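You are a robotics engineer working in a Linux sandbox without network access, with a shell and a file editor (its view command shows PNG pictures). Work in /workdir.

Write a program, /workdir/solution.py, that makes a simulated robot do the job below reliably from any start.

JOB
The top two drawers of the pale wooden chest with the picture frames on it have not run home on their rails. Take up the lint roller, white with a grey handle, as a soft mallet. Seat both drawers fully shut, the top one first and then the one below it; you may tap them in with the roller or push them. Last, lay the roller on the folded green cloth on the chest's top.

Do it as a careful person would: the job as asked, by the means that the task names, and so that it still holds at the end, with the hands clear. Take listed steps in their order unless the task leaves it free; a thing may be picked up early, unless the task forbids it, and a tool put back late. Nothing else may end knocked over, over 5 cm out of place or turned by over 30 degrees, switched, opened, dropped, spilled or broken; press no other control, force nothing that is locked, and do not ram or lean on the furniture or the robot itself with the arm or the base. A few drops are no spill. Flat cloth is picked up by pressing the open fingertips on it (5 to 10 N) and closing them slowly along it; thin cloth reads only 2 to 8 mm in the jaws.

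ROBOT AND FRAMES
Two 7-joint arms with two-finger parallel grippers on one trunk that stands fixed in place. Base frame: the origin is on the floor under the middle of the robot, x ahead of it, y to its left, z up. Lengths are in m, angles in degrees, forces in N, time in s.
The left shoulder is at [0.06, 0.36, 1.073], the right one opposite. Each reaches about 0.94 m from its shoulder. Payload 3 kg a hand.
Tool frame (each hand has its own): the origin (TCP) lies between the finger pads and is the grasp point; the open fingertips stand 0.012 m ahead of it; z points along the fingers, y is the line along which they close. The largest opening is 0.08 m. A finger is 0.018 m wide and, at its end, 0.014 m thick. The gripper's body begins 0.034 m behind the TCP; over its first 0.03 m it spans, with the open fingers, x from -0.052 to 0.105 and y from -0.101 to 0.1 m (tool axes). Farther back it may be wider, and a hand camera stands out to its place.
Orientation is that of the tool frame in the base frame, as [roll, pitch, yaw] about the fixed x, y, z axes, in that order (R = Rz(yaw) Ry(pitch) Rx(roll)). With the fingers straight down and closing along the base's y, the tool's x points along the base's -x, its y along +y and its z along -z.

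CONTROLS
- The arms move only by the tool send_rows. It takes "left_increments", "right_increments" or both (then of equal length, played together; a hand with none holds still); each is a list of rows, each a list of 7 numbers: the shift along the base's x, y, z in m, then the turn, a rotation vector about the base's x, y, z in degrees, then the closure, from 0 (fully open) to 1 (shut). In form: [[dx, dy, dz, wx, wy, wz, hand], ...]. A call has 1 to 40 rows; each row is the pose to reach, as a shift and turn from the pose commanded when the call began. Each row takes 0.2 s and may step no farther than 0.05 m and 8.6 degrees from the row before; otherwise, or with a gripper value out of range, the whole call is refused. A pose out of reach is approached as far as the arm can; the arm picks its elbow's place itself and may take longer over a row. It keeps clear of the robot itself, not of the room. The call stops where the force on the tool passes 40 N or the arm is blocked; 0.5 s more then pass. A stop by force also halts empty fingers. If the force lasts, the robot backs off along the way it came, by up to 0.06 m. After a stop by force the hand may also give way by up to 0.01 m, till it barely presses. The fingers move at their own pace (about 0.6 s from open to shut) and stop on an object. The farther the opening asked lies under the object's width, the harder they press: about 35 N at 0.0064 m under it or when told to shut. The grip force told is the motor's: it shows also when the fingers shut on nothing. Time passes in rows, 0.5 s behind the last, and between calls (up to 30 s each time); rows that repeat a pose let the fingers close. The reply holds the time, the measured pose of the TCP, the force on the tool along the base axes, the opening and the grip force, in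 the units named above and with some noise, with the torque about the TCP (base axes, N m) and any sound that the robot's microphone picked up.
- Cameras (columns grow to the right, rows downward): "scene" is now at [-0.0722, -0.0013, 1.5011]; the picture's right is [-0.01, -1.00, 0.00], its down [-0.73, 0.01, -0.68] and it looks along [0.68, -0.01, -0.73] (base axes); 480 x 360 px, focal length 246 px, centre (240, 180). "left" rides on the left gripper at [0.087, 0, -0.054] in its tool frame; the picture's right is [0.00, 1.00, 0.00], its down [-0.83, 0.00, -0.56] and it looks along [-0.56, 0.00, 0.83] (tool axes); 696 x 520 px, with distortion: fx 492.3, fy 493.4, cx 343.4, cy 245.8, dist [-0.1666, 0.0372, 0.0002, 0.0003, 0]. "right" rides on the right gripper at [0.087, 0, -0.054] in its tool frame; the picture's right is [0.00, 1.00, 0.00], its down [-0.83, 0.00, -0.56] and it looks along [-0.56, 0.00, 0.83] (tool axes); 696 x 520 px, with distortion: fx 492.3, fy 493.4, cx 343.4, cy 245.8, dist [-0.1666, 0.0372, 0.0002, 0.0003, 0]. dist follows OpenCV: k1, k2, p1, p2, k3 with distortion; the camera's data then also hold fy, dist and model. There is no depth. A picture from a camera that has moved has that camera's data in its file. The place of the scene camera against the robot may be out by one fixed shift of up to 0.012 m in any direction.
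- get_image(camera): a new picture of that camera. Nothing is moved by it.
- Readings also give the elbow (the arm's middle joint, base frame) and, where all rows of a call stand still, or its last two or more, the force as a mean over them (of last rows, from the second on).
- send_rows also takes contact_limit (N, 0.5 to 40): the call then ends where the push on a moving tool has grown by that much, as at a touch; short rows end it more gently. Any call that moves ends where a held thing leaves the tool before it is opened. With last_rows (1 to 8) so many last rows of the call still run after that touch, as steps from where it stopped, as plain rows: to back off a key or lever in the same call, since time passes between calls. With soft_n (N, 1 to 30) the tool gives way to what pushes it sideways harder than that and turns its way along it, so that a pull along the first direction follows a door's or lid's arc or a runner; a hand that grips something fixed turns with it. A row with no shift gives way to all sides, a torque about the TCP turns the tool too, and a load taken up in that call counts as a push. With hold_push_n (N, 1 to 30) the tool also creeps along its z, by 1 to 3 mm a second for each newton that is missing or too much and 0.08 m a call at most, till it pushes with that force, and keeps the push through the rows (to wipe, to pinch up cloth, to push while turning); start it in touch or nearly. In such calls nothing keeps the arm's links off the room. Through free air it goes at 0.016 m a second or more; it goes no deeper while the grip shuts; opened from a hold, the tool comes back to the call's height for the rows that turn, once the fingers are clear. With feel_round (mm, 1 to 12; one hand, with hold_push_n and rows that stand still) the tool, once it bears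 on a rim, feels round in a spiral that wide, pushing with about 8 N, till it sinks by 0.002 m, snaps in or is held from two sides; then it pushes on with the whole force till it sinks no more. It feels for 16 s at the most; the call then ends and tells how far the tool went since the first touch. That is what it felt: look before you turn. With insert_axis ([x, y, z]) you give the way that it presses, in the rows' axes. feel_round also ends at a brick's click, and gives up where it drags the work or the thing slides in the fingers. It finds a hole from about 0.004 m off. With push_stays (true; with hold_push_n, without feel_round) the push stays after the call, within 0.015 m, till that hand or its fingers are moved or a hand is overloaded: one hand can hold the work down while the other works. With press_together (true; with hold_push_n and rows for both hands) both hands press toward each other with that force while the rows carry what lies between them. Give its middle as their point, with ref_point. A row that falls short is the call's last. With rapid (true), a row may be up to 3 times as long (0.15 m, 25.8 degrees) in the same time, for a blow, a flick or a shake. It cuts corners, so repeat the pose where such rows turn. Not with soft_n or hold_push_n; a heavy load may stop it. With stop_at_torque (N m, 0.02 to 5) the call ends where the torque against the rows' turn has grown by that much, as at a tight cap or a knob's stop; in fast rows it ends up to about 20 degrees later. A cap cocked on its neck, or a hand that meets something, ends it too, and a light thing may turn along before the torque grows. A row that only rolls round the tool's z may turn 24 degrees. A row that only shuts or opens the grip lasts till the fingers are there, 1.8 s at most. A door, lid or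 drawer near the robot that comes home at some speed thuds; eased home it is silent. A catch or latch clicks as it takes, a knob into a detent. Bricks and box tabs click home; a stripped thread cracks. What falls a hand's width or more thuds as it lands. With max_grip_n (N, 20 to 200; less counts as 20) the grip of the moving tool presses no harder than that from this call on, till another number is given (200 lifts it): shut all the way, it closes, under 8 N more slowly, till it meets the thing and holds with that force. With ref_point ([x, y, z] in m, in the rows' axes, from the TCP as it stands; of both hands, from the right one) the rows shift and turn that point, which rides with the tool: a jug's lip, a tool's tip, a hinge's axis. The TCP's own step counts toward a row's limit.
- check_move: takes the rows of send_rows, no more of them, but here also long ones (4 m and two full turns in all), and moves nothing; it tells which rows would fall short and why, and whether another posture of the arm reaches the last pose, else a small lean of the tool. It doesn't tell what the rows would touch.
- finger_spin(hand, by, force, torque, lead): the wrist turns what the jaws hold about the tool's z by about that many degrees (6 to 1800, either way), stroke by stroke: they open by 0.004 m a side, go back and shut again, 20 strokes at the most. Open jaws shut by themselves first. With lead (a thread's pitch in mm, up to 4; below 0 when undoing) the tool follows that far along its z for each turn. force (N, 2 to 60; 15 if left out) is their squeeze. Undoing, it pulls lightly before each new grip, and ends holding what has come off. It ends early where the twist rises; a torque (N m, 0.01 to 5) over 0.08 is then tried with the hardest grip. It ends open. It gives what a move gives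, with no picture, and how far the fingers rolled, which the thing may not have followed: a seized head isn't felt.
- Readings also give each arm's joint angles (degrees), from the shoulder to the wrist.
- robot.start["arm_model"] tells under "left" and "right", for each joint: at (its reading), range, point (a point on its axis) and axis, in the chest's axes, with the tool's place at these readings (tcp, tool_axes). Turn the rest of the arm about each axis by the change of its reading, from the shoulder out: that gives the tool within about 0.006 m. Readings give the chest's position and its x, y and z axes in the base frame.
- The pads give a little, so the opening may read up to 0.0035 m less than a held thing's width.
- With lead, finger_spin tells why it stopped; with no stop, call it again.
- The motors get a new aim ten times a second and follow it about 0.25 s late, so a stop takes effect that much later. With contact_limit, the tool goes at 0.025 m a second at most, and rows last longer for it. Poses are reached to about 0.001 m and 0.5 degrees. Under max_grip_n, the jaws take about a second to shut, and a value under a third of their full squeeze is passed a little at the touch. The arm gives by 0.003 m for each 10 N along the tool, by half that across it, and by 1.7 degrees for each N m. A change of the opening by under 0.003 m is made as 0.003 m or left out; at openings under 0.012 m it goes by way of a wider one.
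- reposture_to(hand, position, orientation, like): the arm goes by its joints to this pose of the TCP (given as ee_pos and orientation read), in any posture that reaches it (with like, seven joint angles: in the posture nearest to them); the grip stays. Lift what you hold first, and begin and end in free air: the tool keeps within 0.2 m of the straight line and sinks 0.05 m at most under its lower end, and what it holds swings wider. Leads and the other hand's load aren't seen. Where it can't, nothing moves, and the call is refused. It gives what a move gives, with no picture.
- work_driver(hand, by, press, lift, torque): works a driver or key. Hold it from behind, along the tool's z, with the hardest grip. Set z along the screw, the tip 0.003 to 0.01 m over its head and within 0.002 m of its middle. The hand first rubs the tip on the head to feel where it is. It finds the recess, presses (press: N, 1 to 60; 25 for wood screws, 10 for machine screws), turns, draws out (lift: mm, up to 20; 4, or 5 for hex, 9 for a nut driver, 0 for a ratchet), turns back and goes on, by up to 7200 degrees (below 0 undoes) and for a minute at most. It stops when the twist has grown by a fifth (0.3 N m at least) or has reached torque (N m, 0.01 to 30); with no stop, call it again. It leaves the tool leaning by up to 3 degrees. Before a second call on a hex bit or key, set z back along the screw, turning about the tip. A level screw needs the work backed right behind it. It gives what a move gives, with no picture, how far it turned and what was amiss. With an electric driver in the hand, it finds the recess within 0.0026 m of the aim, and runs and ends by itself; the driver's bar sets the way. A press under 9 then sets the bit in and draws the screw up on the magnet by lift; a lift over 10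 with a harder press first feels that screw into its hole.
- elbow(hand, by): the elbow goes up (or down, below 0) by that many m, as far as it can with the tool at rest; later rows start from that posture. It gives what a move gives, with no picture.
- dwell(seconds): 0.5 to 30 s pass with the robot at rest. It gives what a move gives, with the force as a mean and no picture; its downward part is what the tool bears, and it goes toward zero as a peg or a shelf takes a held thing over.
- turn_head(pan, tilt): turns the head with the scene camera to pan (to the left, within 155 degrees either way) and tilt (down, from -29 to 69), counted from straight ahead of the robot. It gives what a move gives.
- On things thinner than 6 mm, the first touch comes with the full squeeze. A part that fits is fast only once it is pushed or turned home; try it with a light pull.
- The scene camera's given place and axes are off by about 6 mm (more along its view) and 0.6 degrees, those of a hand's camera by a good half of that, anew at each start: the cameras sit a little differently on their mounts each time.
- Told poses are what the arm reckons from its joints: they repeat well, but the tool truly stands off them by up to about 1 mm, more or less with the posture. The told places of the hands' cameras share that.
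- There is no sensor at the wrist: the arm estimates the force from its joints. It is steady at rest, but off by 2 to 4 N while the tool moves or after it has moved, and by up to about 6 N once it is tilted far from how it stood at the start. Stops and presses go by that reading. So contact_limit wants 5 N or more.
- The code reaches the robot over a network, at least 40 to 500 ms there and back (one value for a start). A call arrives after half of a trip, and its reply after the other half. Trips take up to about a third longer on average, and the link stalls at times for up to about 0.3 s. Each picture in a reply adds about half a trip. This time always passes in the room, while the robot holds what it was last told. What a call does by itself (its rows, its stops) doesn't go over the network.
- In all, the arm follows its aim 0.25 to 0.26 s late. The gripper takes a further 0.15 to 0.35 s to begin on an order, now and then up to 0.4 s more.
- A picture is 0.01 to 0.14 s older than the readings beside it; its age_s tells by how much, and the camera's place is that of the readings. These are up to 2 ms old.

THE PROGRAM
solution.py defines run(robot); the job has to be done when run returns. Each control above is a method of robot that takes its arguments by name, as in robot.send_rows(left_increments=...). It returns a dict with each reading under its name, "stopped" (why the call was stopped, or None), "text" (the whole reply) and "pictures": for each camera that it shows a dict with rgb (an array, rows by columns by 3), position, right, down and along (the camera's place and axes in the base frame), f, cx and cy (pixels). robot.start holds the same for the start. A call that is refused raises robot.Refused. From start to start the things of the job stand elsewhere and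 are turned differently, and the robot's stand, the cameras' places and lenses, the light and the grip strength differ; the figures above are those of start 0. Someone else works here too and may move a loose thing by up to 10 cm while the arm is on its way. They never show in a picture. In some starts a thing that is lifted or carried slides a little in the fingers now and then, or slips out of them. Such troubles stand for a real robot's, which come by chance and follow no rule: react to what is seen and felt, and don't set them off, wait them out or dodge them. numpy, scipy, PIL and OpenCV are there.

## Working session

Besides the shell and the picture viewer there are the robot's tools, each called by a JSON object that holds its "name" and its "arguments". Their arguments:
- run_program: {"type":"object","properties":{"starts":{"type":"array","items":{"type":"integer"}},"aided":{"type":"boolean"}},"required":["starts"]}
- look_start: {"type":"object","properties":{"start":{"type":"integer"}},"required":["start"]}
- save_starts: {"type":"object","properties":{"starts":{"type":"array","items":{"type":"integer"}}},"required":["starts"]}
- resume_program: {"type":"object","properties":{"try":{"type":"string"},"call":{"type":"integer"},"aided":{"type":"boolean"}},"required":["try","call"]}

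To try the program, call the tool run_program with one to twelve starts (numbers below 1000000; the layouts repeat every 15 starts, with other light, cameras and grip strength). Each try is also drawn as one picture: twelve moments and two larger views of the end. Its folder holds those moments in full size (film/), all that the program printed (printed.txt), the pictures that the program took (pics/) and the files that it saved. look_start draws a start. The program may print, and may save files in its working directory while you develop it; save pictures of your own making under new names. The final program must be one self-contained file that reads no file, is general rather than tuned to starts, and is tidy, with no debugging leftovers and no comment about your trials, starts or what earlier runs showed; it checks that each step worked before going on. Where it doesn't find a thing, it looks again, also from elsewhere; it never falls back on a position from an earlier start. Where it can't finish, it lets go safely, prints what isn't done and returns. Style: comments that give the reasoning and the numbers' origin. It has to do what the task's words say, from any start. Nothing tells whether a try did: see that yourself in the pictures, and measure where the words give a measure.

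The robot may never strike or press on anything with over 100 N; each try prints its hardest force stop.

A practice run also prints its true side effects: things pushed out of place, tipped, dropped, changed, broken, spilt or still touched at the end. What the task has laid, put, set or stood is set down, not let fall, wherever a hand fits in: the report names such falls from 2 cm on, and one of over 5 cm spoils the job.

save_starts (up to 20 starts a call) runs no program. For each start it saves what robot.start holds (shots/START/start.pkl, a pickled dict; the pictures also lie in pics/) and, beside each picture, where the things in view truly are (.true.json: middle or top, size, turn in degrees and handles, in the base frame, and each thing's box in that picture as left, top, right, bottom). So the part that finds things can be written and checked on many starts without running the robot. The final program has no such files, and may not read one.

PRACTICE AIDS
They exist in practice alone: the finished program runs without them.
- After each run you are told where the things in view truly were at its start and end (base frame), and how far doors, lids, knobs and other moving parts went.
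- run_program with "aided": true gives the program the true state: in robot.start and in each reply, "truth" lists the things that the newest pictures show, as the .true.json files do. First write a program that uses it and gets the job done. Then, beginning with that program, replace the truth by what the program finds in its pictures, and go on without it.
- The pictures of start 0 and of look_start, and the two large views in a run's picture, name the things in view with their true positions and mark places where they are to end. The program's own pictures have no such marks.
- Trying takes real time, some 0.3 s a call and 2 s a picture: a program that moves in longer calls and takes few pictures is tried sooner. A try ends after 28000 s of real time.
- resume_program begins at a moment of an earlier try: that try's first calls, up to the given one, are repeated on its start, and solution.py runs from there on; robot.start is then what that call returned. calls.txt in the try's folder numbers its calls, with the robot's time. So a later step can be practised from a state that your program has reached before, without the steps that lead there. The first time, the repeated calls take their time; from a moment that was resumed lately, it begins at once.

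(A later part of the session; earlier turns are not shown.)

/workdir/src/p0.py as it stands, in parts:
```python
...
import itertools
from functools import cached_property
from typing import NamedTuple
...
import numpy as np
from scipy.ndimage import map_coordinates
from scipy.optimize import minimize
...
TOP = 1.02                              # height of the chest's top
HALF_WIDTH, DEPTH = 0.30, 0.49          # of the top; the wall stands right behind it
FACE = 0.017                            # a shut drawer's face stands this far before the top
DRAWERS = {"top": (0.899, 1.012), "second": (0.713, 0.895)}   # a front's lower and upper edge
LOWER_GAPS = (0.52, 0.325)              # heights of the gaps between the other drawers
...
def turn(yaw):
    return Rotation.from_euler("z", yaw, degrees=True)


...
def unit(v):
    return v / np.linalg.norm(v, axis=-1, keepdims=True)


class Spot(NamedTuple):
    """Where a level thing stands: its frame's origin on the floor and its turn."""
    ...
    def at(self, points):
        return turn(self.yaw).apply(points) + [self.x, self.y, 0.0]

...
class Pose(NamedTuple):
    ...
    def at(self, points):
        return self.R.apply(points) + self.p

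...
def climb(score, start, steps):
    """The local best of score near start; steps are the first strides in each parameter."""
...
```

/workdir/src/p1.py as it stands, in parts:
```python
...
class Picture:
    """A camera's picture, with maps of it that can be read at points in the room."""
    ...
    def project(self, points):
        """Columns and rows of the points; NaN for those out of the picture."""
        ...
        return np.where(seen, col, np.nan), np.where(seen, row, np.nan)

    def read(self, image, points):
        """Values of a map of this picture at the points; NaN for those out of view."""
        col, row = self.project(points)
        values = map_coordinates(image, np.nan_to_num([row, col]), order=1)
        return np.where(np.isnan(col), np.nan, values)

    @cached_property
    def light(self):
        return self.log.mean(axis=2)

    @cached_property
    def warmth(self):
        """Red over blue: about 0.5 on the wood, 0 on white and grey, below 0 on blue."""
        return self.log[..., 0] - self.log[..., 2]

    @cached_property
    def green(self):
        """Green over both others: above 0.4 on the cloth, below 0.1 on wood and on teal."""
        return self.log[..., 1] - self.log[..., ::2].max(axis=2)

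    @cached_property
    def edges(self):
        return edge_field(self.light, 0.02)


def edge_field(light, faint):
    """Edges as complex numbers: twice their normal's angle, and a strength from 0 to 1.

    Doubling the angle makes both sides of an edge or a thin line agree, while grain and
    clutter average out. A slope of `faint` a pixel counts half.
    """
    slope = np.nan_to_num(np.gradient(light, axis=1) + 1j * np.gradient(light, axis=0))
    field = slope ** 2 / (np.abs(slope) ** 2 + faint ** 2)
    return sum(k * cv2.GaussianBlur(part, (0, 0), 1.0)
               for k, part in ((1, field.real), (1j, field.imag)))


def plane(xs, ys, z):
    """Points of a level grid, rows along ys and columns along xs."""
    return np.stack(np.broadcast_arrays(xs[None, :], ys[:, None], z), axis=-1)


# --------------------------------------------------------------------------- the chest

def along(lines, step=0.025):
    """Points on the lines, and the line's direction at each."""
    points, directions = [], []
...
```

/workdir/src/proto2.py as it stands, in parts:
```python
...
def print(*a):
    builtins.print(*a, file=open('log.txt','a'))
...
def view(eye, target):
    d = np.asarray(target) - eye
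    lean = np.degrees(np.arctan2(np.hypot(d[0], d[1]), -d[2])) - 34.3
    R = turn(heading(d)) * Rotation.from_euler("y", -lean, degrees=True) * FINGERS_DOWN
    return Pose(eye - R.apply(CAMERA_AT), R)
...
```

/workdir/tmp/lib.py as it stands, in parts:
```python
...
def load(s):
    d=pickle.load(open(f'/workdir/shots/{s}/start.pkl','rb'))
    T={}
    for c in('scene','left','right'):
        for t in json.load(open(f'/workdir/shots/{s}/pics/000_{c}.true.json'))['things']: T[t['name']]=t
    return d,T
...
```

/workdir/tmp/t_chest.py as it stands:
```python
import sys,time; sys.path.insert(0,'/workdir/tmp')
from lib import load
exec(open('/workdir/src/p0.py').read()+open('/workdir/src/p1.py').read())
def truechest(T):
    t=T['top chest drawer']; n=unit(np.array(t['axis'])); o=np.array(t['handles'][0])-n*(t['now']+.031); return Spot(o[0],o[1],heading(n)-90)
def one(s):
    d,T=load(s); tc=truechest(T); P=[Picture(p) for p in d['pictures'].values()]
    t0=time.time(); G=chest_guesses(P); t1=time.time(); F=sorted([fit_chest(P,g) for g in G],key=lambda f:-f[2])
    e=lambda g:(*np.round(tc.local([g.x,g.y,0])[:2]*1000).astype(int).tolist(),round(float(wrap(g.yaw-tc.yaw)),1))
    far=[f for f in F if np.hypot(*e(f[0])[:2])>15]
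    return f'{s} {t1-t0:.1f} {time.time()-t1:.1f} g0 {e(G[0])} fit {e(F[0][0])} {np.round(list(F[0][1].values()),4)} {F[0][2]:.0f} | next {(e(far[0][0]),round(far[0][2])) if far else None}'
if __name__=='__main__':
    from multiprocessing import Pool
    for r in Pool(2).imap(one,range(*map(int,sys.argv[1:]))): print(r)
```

```bash
cd /workdir/src; python3 - <<'E'
s=open('p1.py').read()
i=s.index("    @cached_property\n    def edges")
s=s[:i]+'''    @cached_property
    def features(self):
        return line_features(self.light, 0.03)


def line_features(light, faint):
    """Maps of three kinds of lines, as complex numbers: a normal's angle and a strength up to 1.

    "step" points to the brighter side. "edge" (a step either way) and "gap" (a thin dark
    line) hold twice the angle, so that both of their sides agree. Grain and clutter point
    everywhere and average out. A slope of `faint` a pixel is where noise ends.
    """
    def slope(image):
        return np.nan_to_num(np.gradient(image, axis=1) + 1j * np.gradient(image, axis=0))

    def capped(field, faint):
        return field / np.sqrt(np.abs(field) ** 2 + faint ** 2)

    def blurred(field):
        return np.complex64(gaussian_filter(field, 0.8))

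    first = slope(light)
    step = capped(first, faint)
    return {"step": blurred(step), "edge": blurred(step ** 2),
            "gap": blurred(capped(slope(first), faint))}


def agreement(kind, feature, direction):
    """How well a feature fits a line in this direction (steps are brighter a quarter turn on)."""
    normal = 1j * direction / np.abs(direction)
    return (feature * np.complex64(normal if kind == "step" else normal ** 2).conj()).real


def plane(xs, ys, z):
    """Points of a level grid, rows along ys and columns along xs."""
    return np.stack(np.broadcast_arrays(xs[None, :], ys[:, None], z), axis=-1)


# --------------------------------------------------------------------------- the chest

def outline(**kinds):
    """A model: for each kind of line, points 0.025 m apart on its lines and their directions."""
    model = {}
    for kind, lines in kinds.items():
        points, directions = [], []
        for a, b in np.array(lines, float):
            count = round(np.linalg.norm(b - a) / 0.025)
            points += [a + (b - a) * (i + 0.5) / count for i in range(count)]
            directions += [unit(b - a)] * count
        model[kind] = np.array(points), np.array(directions)
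    return model


def across(y, z):
    return (-HALF_WIDTH, y, z), (HALF_WIDTH, y, z)


def uprights(y, low, high):
    return [((x, y, low), (x, y, high)) for x in (-HALF_WIDTH, HALF_WIDTH)]


# The light top ends at the dark inside of the drawer or at the dark upper edge of its front.
# That dark upper edge ends at the front's light face.
CARCASS = outline(
    step=[across(0, TOP)[::-1], across(0, TOP - 0.016)[::-1]],
    gap=[across(FACE, z) for z in LOWER_GAPS],
    edge=[across(-DEPTH, TOP), *(((x, 0, TOP), (x, -DEPTH, TOP)) for x in (-HALF_WIDTH, HALF_WIDTH)),
          *uprights(FACE, 0.1, 0.6)])
FRONTS = {name: outline(step=[across(FACE, high)], edge=[across(FACE, low), *uprights(FACE, low, high)])
          for name, (low, high) in DRAWERS.items()}
TRAVEL = np.arange(0.0, 0.12, 0.002)    # how far out a drawer is looked for


def line_match(pictures, spot, model, out=0.0):
    """The summed strength of the pictures' lines that lie along the model's."""
    total = 0.0
    for kind, (points, directions) in model.items():
        points = points + [0.0, out, 0.0]
        points, ahead = spot.at(points), spot.at(points + 0.002 * directions)
        for picture in pictures:
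            (col, row), (col2, row2) = picture.project(points), picture.project(ahead)
            seen = ~np.isnan(col + col2)
            # Rows grow downward, which mirrors the picture against the plan: hence the minus.
            direction = -((col2 - col) + 1j * (row2 - row))[seen]
            total += agreement(kind, picture.read(picture.features[kind], points[seen]), direction).sum()
    return total


def chest_guesses(pictures, count=6):
    """The best places for the chest in a search of all turns and of all places in reach.

    Each level line of the model is compared with the pictures as projected onto its own
    height, so moving the chest only shifts these maps against each other.
    """
    cell, rim = 0.008, 80               # 80 cells hold the chest at any turn
    xs, ys = np.arange(-0.5, 1.85, cell), np.arange(-1.6, 1.6, cell)
    shape = len(ys) - 2 * rim, len(xs) - 2 * rim

    @cache
    def maps(z):
        views = [line_features(p.read(p.light, plane(xs, ys, z)), 0.06) for p in pictures]
        return {kind: sum(view[kind] for view in views) for kind in views[0]}

    def match(model, yaw):
        total = np.zeros(shape, np.float32)
        for kind, parts in model.items():
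            for point, (dx, dy, dz) in zip(*(turn(yaw).apply(part) for part in parts)):
                if abs(dz) < 0.5:
                    col, row = rim + np.rint(point[:2] / cell).astype(int)
                    window = maps(round(point[2], 3))[kind][row:row + shape[0], col:col + shape[1]]
                    total += agreement(kind, window, dx + 1j * dy)
        return total

    peaks = []
    for yaw in np.arange(0.0, 360.0, 2.0):
        shifts = np.rint(np.outer(TRAVEL[::4], turn(yaw).apply([0, -1, 0])[1::-1]) / cell).astype(int)
        fronts = sum(match(front, yaw) for front in FRONTS.values())
        total = match(CARCASS, yaw) + np.max([np.roll(fronts, s, axis=(0, 1)) for s in shifts], axis=0)
        row, col = np.unravel_index(total.argmax(), shape)
        peaks.append((total[row, col], Spot(xs[rim + col], ys[rim + row], yaw)))
    return [spot for _, spot in sorted(peaks, reverse=True)[:count]]


def drawer_out(pictures, chest, name):
    return max(TRAVEL, key=lambda out: line_match(pictures, chest, FRONTS[name], out))


def fit_chest(pictures, guess):
    """The chest's place near the guess, how far each drawer is out, and how well that matches."""
    def score(k):
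        spot = Spot(*k[:3])
        return line_match(pictures, spot, CARCASS) + sum(
            line_match(pictures, spot, front, out) for front, out in zip(FRONTS.values(), k[3:]))

    # The lines are thin and have parallel neighbours, so first try a grid of shifts.
    shifts = np.arange(-0.024, 0.025, 0.003)
    spot = max((Spot(*guess.at([x, y, 0])[:2], guess.yaw) for x in shifts[::2] for y in shifts),
               key=lambda spot: line_match(pictures, spot, CARCASS))
    outs = [drawer_out(pictures, spot, name) for name in FRONTS]
    best, match = climb(score, [*spot, *outs], [0.004, 0.004, 1.0, 0.003, 0.003])
    return Spot(*best[:3]), dict(zip(FRONTS, best[3:])), match
'''
open('p1.py','w').write(s)
s=open('p0.py').read()
s=s.replace("import cached_property","import cache, cached_property").replace("import map_coordinates","import gaussian_filter, map_coordinates")
open('p0.py','w').write(s)
E
OMP_NUM_THREADS=1 python3 ../tmp/t_chest.py 0 20
```

```text
0 2.5 5.7 g0 (6, 3, -1.0) fit (3, -1, -0.1) [0.0485 0.0499] 280 | next ((21, -1, 0.0), 259)
1 2.4 6.2 g0 (1, 9, -1.0) fit (-1, -2, 0.2) [0.0542 0.0564] 318 | next ((-423, -273, -67.1), 196)
2 2.3 5.7 g0 (11, 8, -1.0) fit (3, 2, 0.2) [0.0496 0.0499] 330 | next ((6, 37, 180.0), 215)
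3 2.3 5.2 g0 (6, 4, -1.0) fit (-6, 15, -0.1) [0.0386 0.0503] 236 | next ((-6, 15, -0.1), 236)
4 2.4 6.5 g0 (12, -2, -1.0) fit (9, -5, -0.5) [0.0487 0.0494] 305 | next ((-17, 7, 0.2), 255)
5 2.5 5.0 g0 (-413, -280, -67.0) fit (-362, -378, -68.2) [0.0039 0.0057] 164 | next ((-362, -378, -68.2), 164)
6 2.3 4.6 g0 (7, 3, -1.0) fit (1, 6, 0.0) [0.0445 0.0515] 288 | next ((-418, -252, -68.6), 192)
7 2.4 5.8 g0 (-355, -381, -69.0) fit (-2, 2, -0.2) [0.0477 0.054 ] 278 | next ((-341, -406, -68.4), 227)
8 2.2 5.4 g0 (0, 7, -1.0) fit (-2, 3, 0.3) [0.0363 0.0358] 289 | next ((-56, 13, 0.3), 215)
9 2.3 5.0 g0 (-11, -2, 1.0) fit (-9, 1, 0.3) [0.048  0.0485] 290 | next ((-5, -17, -0.1), 261)
10 2.2 5.6 g0 (6, 2, -1.0) fit (2, 3, 0.2) [0.0506 0.0505] 296 | next ((-72, 3, -0.0), 234)
11 2.3 5.2 g0 (-1, 8, -1.0) fit (-1, 5, 0.3) [0.0474 0.0486] 355 | next ((-377, -357, -72.4), 192)
12 2.2 6.1 g0 (-380, -314, -75.0) fit (8, 17, -0.0) [0.0389 0.0385] 262 | next ((8, 17, -0.0), 262)
13 2.3 5.8 g0 (8, 0, 0.0) fit (-8, 2, -0.1) [0.05  0.048] 350 | next ((174, 2, -0.1), 230)
14 2.4 4.7 g0 (1, 3, -1.0) fit (1, -6, -0.1) [0.0508 0.0514] 270 | next ((-25, -6, -0.1), 203)
15 2.3 5.3 g0 (6, 3, -1.0) fit (4, 5, -0.2) [0.0468 0.0487] 297 | next ((-46, 5, -0.3), 206)
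16 2.4 4.5 g0 (7, 3, -1.0) fit (-13, 6, 0.6) [0.037  0.0484] 256 | next ((-429, -258, -68.6), 196)
17 2.4 6.0 g0 (-1, 8, -1.0) fit (-5, 5, 0.3) [0.047  0.0502] 342 | next ((-394, -304, -72.0), 256)
18 2.5 6.7 g0 (-11, -2, -1.0) fit (-8, 1, -0.0) [0.0326 0.0493] 286 | next ((-15, -5, 1.6), 202)
19 2.4 6.1 g0 (6, 4, -1.0) fit (-5, 5, 0.1) [0.0402 0.0475] 350 | next ((-56, 5, 0.2), 282)
```

{"name": "save_starts", "arguments": {"starts": [20,21,22,23,24,25,26,27,28,29,30,31,32,33,34,35,36,37,43,58]}}

```text
shots/20: start.pkl, pics/000_scene.true.json, pics/000_right.true.json, pics/000_left.true.json
shots/21: start.pkl, pics/000_scene.true.json, pics/000_right.true.json, pics/000_left.true.json
shots/22: start.pkl, pics/000_scene.true.json, pics/000_right.true.json, pics/000_left.true.json
shots/23: start.pkl, pics/000_scene.true.json, pics/000_right.true.json, pics/000_left.true.json
shots/24: start.pkl, pics/000_scene.true.json, pics/000_right.true.json, pics/000_left.true.json
shots/25: start.pkl, pics/000_scene.true.json, pics/000_right.true.json, pics/000_left.true.json
shots/26: start.pkl, pics/000_scene.true.json, pics/000_right.true.json, pics/000_left.true.json
shots/27: start.pkl, pics/000_scene.true.json, pics/000_right.true.json, pics/000_left.true.json
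shots/28: start.pkl, pics/000_scene.true.json, pics/000_right.true.json, pics/000_left.true.json
shots/29: start.pkl, pics/000_scene.true.json, pics/000_right.true.json, pics/000_left.true.json
shots/30: start.pkl, pics/000_scene.true.json, pics/000_right.true.json, pics/000_left.true.json
shots/31: start.pkl, pics/000_scene.true.json, pics/000_right.true.json, pics/000_left.true.json
shots/32: start.pkl, pics/000_scene.true.json, pics/000_right.true.json, pics/000_left.true.json
shots/33: start.pkl, pics/000_scene.true.json, pics/000_right.true.json, pics/000_left.true.json
shots/34: start.pkl, pics/000_scene.true.json, pics/000_right.true.json, pics/000_left.true.json
shots/35: start.pkl, pics/000_scene.true.json, pics/000_right.true.json, pics/000_left.true.json
shots/36: start.pkl, pics/000_scene.true.json, pics/000_right.true.json, pics/000_left.true.json
shots/37: start.pkl, pics/000_scene.true.json, pics/000_right.true.json, pics/000_left.true.json
shots/43: start.pkl, pics/000_scene.true.json, pics/000_right.true.json, pics/000_left.true.json
shots/58: start.pkl, pics/000_scene.true.json, pics/000_right.true.json, pics/000_left.true.json
```

```bash
cd /workdir/tmp; cat > t_col.py <<'E'
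from t_chest import *
for s in list(range(0,38,2)):
    d,T=load(s); tc=truechest(T); out=f'{s:2d}'
    for c in('right','scene'):
        p=Picture(d['pictures'][c]); w=p.read(p.warmth,tc.at(plane(np.arange(-.28,-.1,.01),np.arange(-.45,-.02,.01),TOP).reshape(-1,3)))
        g=p.read(p.green,np.array(T['folded cleaning cloth']['centre'])+plane(np.arange(-.04,.04,.01),np.arange(-.04,.04,.01),.011))
        r=T['lint roller'];sp=Spot(*r['centre'][:2],r['yaw'])
        out+=f' | wood {np.round(np.nanpercentile(w,[30,50,90]),2)} cloth {np.nanmedian(g):.2f} head {p.read(p.warmth,sp.at([[.06,0,1.06]]))[0]:.2f} hnd {p.read(p.warmth,sp.at([[-.05,0,1.05]]))[0]:.2f} g99 {np.percentile(p.green[:100,-100:],95):.2f}'
    print(out)
E
python3 t_col.py 2>/dev/null
```

```text
 0 | wood [-0.07  0.28  0.4 ] cloth 0.53 head -0.06 hnd -0.13 g99 -0.03 | wood [-0.06  0.25  0.36] cloth 0.44 head -0.08 hnd -0.11 g99 0.18
 2 | wood [0.26 0.55 0.67] cloth 0.42 head 0.13 hnd 0.14 g99 -0.08 | wood [0.24 0.49 0.6 ] cloth 0.35 head 0.08 hnd 0.35 g99 0.00
 4 | wood [0.05 0.36 0.44] cloth 0.54 head 0.01 hnd -0.03 g99 -0.02 | wood [0.33 0.41 0.46] cloth 0.47 head 0.02 hnd 0.03 g99 0.16
 6 | wood [0.21 0.48 0.65] cloth 0.47 head 0.15 hnd 0.09 g99 -0.11 | wood [0.21 0.45 0.64] cloth 0.35 head 0.14 hnd 0.24 g99 0.16
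 8 | wood [-0.03  0.13  0.47] cloth 0.52 head 0.01 hnd -0.02 g99 -0.08 | wood [0.13 0.4  0.6 ] cloth 0.41 head 0.13 hnd 0.10 g99 0.09
10 | wood [-0.13  0.29  0.38] cloth 0.47 head -0.06 hnd -0.13 g99 -0.02 | wood [-0.05  0.25  0.4 ] cloth 0.37 head -0.05 hnd -0.08 g99 0.18
12 | wood [0.23 0.56 0.66] cloth 0.43 head 0.15 hnd 0.11 g99 -0.09 | wood [0.27 0.58 0.65] cloth 0.37 head 0.12 hnd 0.33 g99 -0.03
14 | wood [-0.04  0.3   0.38] cloth 0.56 head -0.05 hnd -0.09 g99 -0.01 | wood [0.1  0.39 0.45] cloth 0.46 head 0.02 hnd 0.00 g99 0.14
16 | wood [0.06 0.48 0.62] cloth 0.59 head 0.08 hnd 0.02 g99 -0.07 | wood [0.08 0.39 0.6 ] cloth 0.48 head 0.07 hnd 0.02 g99 0.15
18 | wood [0.07 0.4  0.49] cloth 0.52 head 0.07 hnd 0.03 g99 -0.04 | wood [0.12 0.43 0.51] cloth 0.46 head 0.09 hnd 0.18 g99 0.11
20 | wood [0.01 0.32 0.38] cloth 0.51 head -0.03 hnd -0.09 g99 -0.04 | wood [0.07 0.36 0.42] cloth 0.44 head -0.01 hnd 0.04 g99 0.06
22 | wood [0.17 0.54 0.63] cloth 0.52 head 0.16 hnd 0.12 g99 -0.13 | wood [0.16 0.46 0.54] cloth 0.41 head 0.13 hnd 0.11 g99 0.14
24 | wood [-0.01  0.35  0.48] cloth 0.58 head -0.00 hnd -0.07 g99 -0.10 | wood [0.05 0.36 0.49] cloth 0.45 head 0.01 hnd 0.14 g99 0.16
26 | wood [0.16 0.49 0.65] cloth 0.49 head 0.15 hnd 0.09 g99 -0.10 | wood [0.24 0.45 0.56] cloth 0.41 head 0.08 hnd 0.09 g99 0.02
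28 | wood [0.02 0.34 0.43] cloth 0.57 head -0.03 hnd -0.05 g99 -0.23 | wood [0.06 0.33 0.44] cloth 0.42 head -0.02 hnd 0.12 g99 0.12
30 | wood [0.17 0.51 0.62] cloth 0.54 head 0.14 hnd 0.12 g99 -0.10 | wood [0.18 0.47 0.57] cloth 0.45 head 0.12 hnd 0.22 g99 0.15
32 | wood [0.02 0.34 0.41] cloth 0.47 head -0.00 hnd -0.05 g99 -0.04 | wood [-0.    0.3   0.36] cloth 0.40 head -0.04 hnd -0.09 g99 0.14
34 | wood [0.09 0.39 0.47] cloth 0.48 head 0.06 hnd 0.00 g99 -0.06 | wood [0.27 0.42 0.48] cloth 0.46 head 0.11 hnd 0.22 g99 0.09
36 | wood [0.06 0.26 0.47] cloth 0.49 head 0.05 hnd -0.01 g99 -0.07 | wood [0.08 0.31 0.45] cloth 0.45 head 0.05 hnd 0.11 g99 0.07
```

```bash
cd /workdir && ls && ls src tmp runs && cat src/p0.py && cat src/p1.py
```

```text
pics
runs
shots
solution.py
src
start0
tmp
runs:
002_start0
003_start0
004_start13
004_start7
005_start16
005_start17
005_start18
005_start19
005_start20
005_start21
005_start23
005_start24
005_start25
005_start26
005_start27
005_start29

src:
p0.py
p1.py
proto2.py

tmp:
a.png
lib.py
m_left.png
m_right.png
m_scene.png
mont.py
proto_head.py
r1.py
r2.py
r3.py
show.py
showp.py
t_chest.py
t_col.py
tr.py
"""Shut the chest's top two drawers with the lint roller, then lay it on the green cloth.

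The arm nearer to the cloth takes the roller by the waist of its handle and pushes each
drawer home with the end of the roller's head. The other arm only holds its camera where
it sees the drawer fronts. Everything is found anew in the pictures by fitting models of
the things; only their sizes are known beforehand.

Units are m, degrees and N. The chest's frame has its origin on the floor under the middle
of the top's front edge, x along that edge, y out of the front and z up. The roller's frame
has its origin in the roller's middle and x toward its head.
"""
import itertools
from functools import cache, cached_property
from typing import NamedTuple

import cv2
import numpy as np
from scipy.ndimage import gaussian_filter, map_coordinates
from scipy.optimize import minimize
from scipy.spatial.transform import Rotation

UP = np.array([0.0, 0.0, 1.0])

# Sizes of the things, measured in hand camera pictures projected onto their faces.
TOP = 1.02                              # height of the chest's top
HALF_WIDTH, DEPTH = 0.30, 0.49          # of the top; the wall stands right behind it
FACE = 0.017                            # a shut drawer's face stands this far before the top
DRAWERS = {"top": (0.899, 1.012), "second": (0.713, 0.895)}   # a front's lower and upper edge
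LOWER_GAPS = (0.52, 0.325)              # heights of the gaps between the other drawers
HEAD_RADIUS, HEAD_FROM, HALF_LENGTH = 0.0255, 0.009, 0.1085   # the roller
WAIST = -0.023                          # the handle's thinnest place: a grip there stays put
CLOTH_SIDE, CLOTH_TOP = 0.155, TOP + 0.021


# --------------------------------------------------------------------------- geometry

def turn(yaw):
    return Rotation.from_euler("z", yaw, degrees=True)


def heading(v):
    return np.degrees(np.arctan2(v[1], v[0]))


def wrap(angle):
    return (angle + 180.0) % 360.0 - 180.0


def unit(v):
    return v / np.linalg.norm(v, axis=-1, keepdims=True)


class Spot(NamedTuple):
    """Where a level thing stands: its frame's origin on the floor and its turn."""
    x: float
    y: float
    yaw: float

    def at(self, points):
        return turn(self.yaw).apply(points) + [self.x, self.y, 0.0]

    def local(self, points):
        return turn(-self.yaw).apply(np.asarray(points) - [self.x, self.y, 0.0])


class Pose(NamedTuple):
    p: np.ndarray
    R: Rotation

    def at(self, points):
        return self.R.apply(points) + self.p

    def moved(self, shift):
        return Pose(self.p + shift, self.R)

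    def times(self, other):
        return Pose(self.at(other.p), self.R * other.R)

    def inverse(self):
        return Pose(-self.R.inv().apply(self.p), self.R.inv())


def climb(score, start, steps):
    """The local best of score near start; steps are the first strides in each parameter."""
    start, steps = np.array(start, float), np.array(steps, float)
    simplex = np.vstack([np.zeros(len(start)), np.eye(len(start))])
    best = minimize(lambda k: -score(start + k * steps), simplex[0], method="Nelder-Mead",
                    options={"initial_simplex": simplex, "xatol": 0.03, "fatol": 1e-3})
    return start + best.x * steps, -best.fun


# --------------------------------------------------------------------------- pictures

class Picture:
    """A camera's picture, with maps of it that can be read at points in the room."""

    def __init__(self, data):
        self.data = data
        self.eye = np.array(data["position"], float)
        self.axes = np.array([data["right"], data["down"], data["along"]], float)
        # In logarithms, shade and colour cast become offsets; the 10 damps noise in the dark.
        self.log = np.log(cv2.GaussianBlur(np.float32(data["rgb"]), (0, 0), 0.8) + 10.0)

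    def project(self, points):
        """Columns and rows of the points; NaN for those out of the picture."""
        d = self.data
        x, y, z = np.moveaxis((points - self.eye) @ self.axes.T, -1, 0)
        x, y = x / np.maximum(z, 1e-3), y / np.maximum(z, 1e-3)
        r2 = np.minimum(x * x + y * y, 3.0)     # far outside, the lens model would fold back
        k1, k2, _, _, k3 = d.get("dist", np.zeros(5))   # the tangential part is under 0.5 px
        bend = 1.0 + r2 * (k1 + r2 * (k2 + r2 * k3))
        col, row = d["f"] * bend * x + d["cx"], d.get("fy", d["f"]) * bend * y + d["cy"]
        rows, cols = self.log.shape[:2]
        seen = (z > 0.005) & (col > 1) & (col < cols - 2) & (row > 1) & (row < rows - 2)
        return np.where(seen, col, np.nan), np.where(seen, row, np.nan)

    def read(self, image, points):
        """Values of a map of this picture at the points; NaN for those out of view."""
        col, row = self.project(points)
        values = map_coordinates(image, np.nan_to_num([row, col]), order=1)
        return np.where(np.isnan(col), np.nan, values)

    @cached_property
    def light(self):
        return self.log.mean(axis=2)

    @cached_property
    def warmth(self):
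        """Red over blue: about 0.5 on the wood, 0 on white and grey, below 0 on blue."""
        return self.log[..., 0] - self.log[..., 2]

    @cached_property
    def green(self):
        """Green over both others: above 0.4 on the cloth, below 0.1 on wood and on teal."""
        return self.log[..., 1] - self.log[..., ::2].max(axis=2)

    @cached_property
    def features(self):
        return line_features(self.light, 0.03)


def line_features(light, faint):
    """Maps of three kinds of lines, as complex numbers: a normal's angle and a strength up to 1.

    "step" points to the brighter side. "edge" (a step either way) and "gap" (a thin dark
    line) hold twice the angle, so that both of their sides agree. Grain and clutter point
    everywhere and average out. A slope of `faint` a pixel is where noise ends.
    """
    def slope(image):
        return np.nan_to_num(np.gradient(image, axis=1) + 1j * np.gradient(image, axis=0))

    def capped(field, faint):
        return field / np.sqrt(np.abs(field) ** 2 + faint ** 2)

    def blurred(field):
        return np.complex64(gaussian_filter(field, 0.8))

    first = slope(light)
    step = capped(first, faint)
    return {"step": blurred(step), "edge": blurred(step ** 2),
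            "gap": blurred(capped(slope(first), faint))}


def agreement(kind, feature, direction):
    """How well a feature fits a line in this direction (steps are brighter a quarter turn on)."""
    normal = 1j * direction / np.abs(direction)
    return (feature * np.complex64(normal if kind == "step" else normal ** 2).conj()).real


def plane(xs, ys, z):
    """Points of a level grid, rows along ys and columns along xs."""
    return np.stack(np.broadcast_arrays(xs[None, :], ys[:, None], z), axis=-1)


# --------------------------------------------------------------------------- the chest

def outline(**kinds):
    """A model: for each kind of line, points 0.025 m apart on its lines and their directions."""
    model = {}
    for kind, lines in kinds.items():
        points, directions = [], []
        for a, b in np.array(lines, float):
            count = round(np.linalg.norm(b - a) / 0.025)
            points += [a + (b - a) * (i + 0.5) / count for i in range(count)]
            directions += [unit(b - a)] * count
        model[kind] = np.array(points), np.array(directions)
    return model


def across(y, z):
    return (-HALF_WIDTH, y, z), (HALF_WIDTH, y, z)


def uprights(y, low, high):
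    return [((x, y, low), (x, y, high)) for x in (-HALF_WIDTH, HALF_WIDTH)]


# The light top ends at the dark inside of the drawer or at the dark upper edge of its front.
# That dark upper edge ends at the front's light face.
CARCASS = outline(
    step=[across(0, TOP)[::-1], across(0, TOP - 0.016)[::-1]],
    gap=[across(FACE, z) for z in LOWER_GAPS],
    edge=[across(-DEPTH, TOP), *(((x, 0, TOP), (x, -DEPTH, TOP)) for x in (-HALF_WIDTH, HALF_WIDTH)),
          *uprights(FACE, 0.1, 0.6)])
FRONTS = {name: outline(step=[across(FACE, high)], edge=[across(FACE, low), *uprights(FACE, low, high)])
          for name, (low, high) in DRAWERS.items()}
TRAVEL = np.arange(0.0, 0.12, 0.002)    # how far out a drawer is looked for


def line_match(pictures, spot, model, out=0.0):
    """The summed strength of the pictures' lines that lie along the model's."""
    total = 0.0
    for kind, (points, directions) in model.items():
        points = points + [0.0, out, 0.0]
        points, ahead = spot.at(points), spot.at(points + 0.002 * directions)
        for picture in pictures:
            (col, row), (col2, row2) = picture.project(points), picture.project(ahead)
            seen = ~np.isnan(col + col2)
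            # Rows grow downward, which mirrors the picture against the plan: hence the minus.
            direction = -((col2 - col) + 1j * (row2 - row))[seen]
            total += agreement(kind, picture.read(picture.features[kind], points[seen]), direction).sum()
    return total


def chest_guesses(pictures, count=6):
    """The best places for the chest in a search of all turns and of all places in reach.

    Each level line of the model is compared with the pictures as projected onto its own
    height, so moving the chest only shifts these maps against each other.
    """
    cell, rim = 0.008, 80               # 80 cells hold the chest at any turn
    xs, ys = np.arange(-0.5, 1.85, cell), np.arange(-1.6, 1.6, cell)
    shape = len(ys) - 2 * rim, len(xs) - 2 * rim

    @cache
    def maps(z):
        views = [line_features(p.read(p.light, plane(xs, ys, z)), 0.06) for p in pictures]
        return {kind: sum(view[kind] for view in views) for kind in views[0]}

    def match(model, yaw):
        total = np.zeros(shape, np.float32)
        for kind, parts in model.items():
            for point, (dx, dy, dz) in zip(*(turn(yaw).apply(part) for part in parts)):
                if abs(dz) < 0.5:
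                    col, row = rim + np.rint(point[:2] / cell).astype(int)
                    window = maps(round(point[2], 3))[kind][row:row + shape[0], col:col + shape[1]]
                    total += agreement(kind, window, dx + 1j * dy)
        return total

    peaks = []
    for yaw in np.arange(0.0, 360.0, 2.0):
        shifts = np.rint(np.outer(TRAVEL[::4], turn(yaw).apply([0, -1, 0])[1::-1]) / cell).astype(int)
        fronts = sum(match(front, yaw) for front in FRONTS.values())
        total = match(CARCASS, yaw) + np.max([np.roll(fronts, s, axis=(0, 1)) for s in shifts], axis=0)
        row, col = np.unravel_index(total.argmax(), shape)
        peaks.append((total[row, col], Spot(xs[rim + col], ys[rim + row], yaw)))
    return [spot for _, spot in sorted(peaks, reverse=True)[:count]]


def drawer_out(pictures, chest, name):
    return max(TRAVEL, key=lambda out: line_match(pictures, chest, FRONTS[name], out))


def fit_chest(pictures, guess):
    """The chest's place near the guess, how far each drawer is out, and how well that matches."""
    def score(k):
        spot = Spot(*k[:3])
        return line_match(pictures, spot, CARCASS) + sum(
            line_match(pictures, spot, front, out) for front, out in zip(FRONTS.values(), k[3:]))

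    # The lines are thin and have parallel neighbours, so first try a grid of shifts.
    shifts = np.arange(-0.024, 0.025, 0.003)
    spot = max((Spot(*guess.at([x, y, 0])[:2], guess.yaw) for x in shifts[::2] for y in shifts),
               key=lambda spot: line_match(pictures, spot, CARCASS))
    outs = [drawer_out(pictures, spot, name) for name in FRONTS]
    best, match = climb(score, [*spot, *outs], [0.004, 0.004, 1.0, 0.003, 0.003])
    return Spot(*best[:3]), dict(zip(FRONTS, best[3:])), match
```

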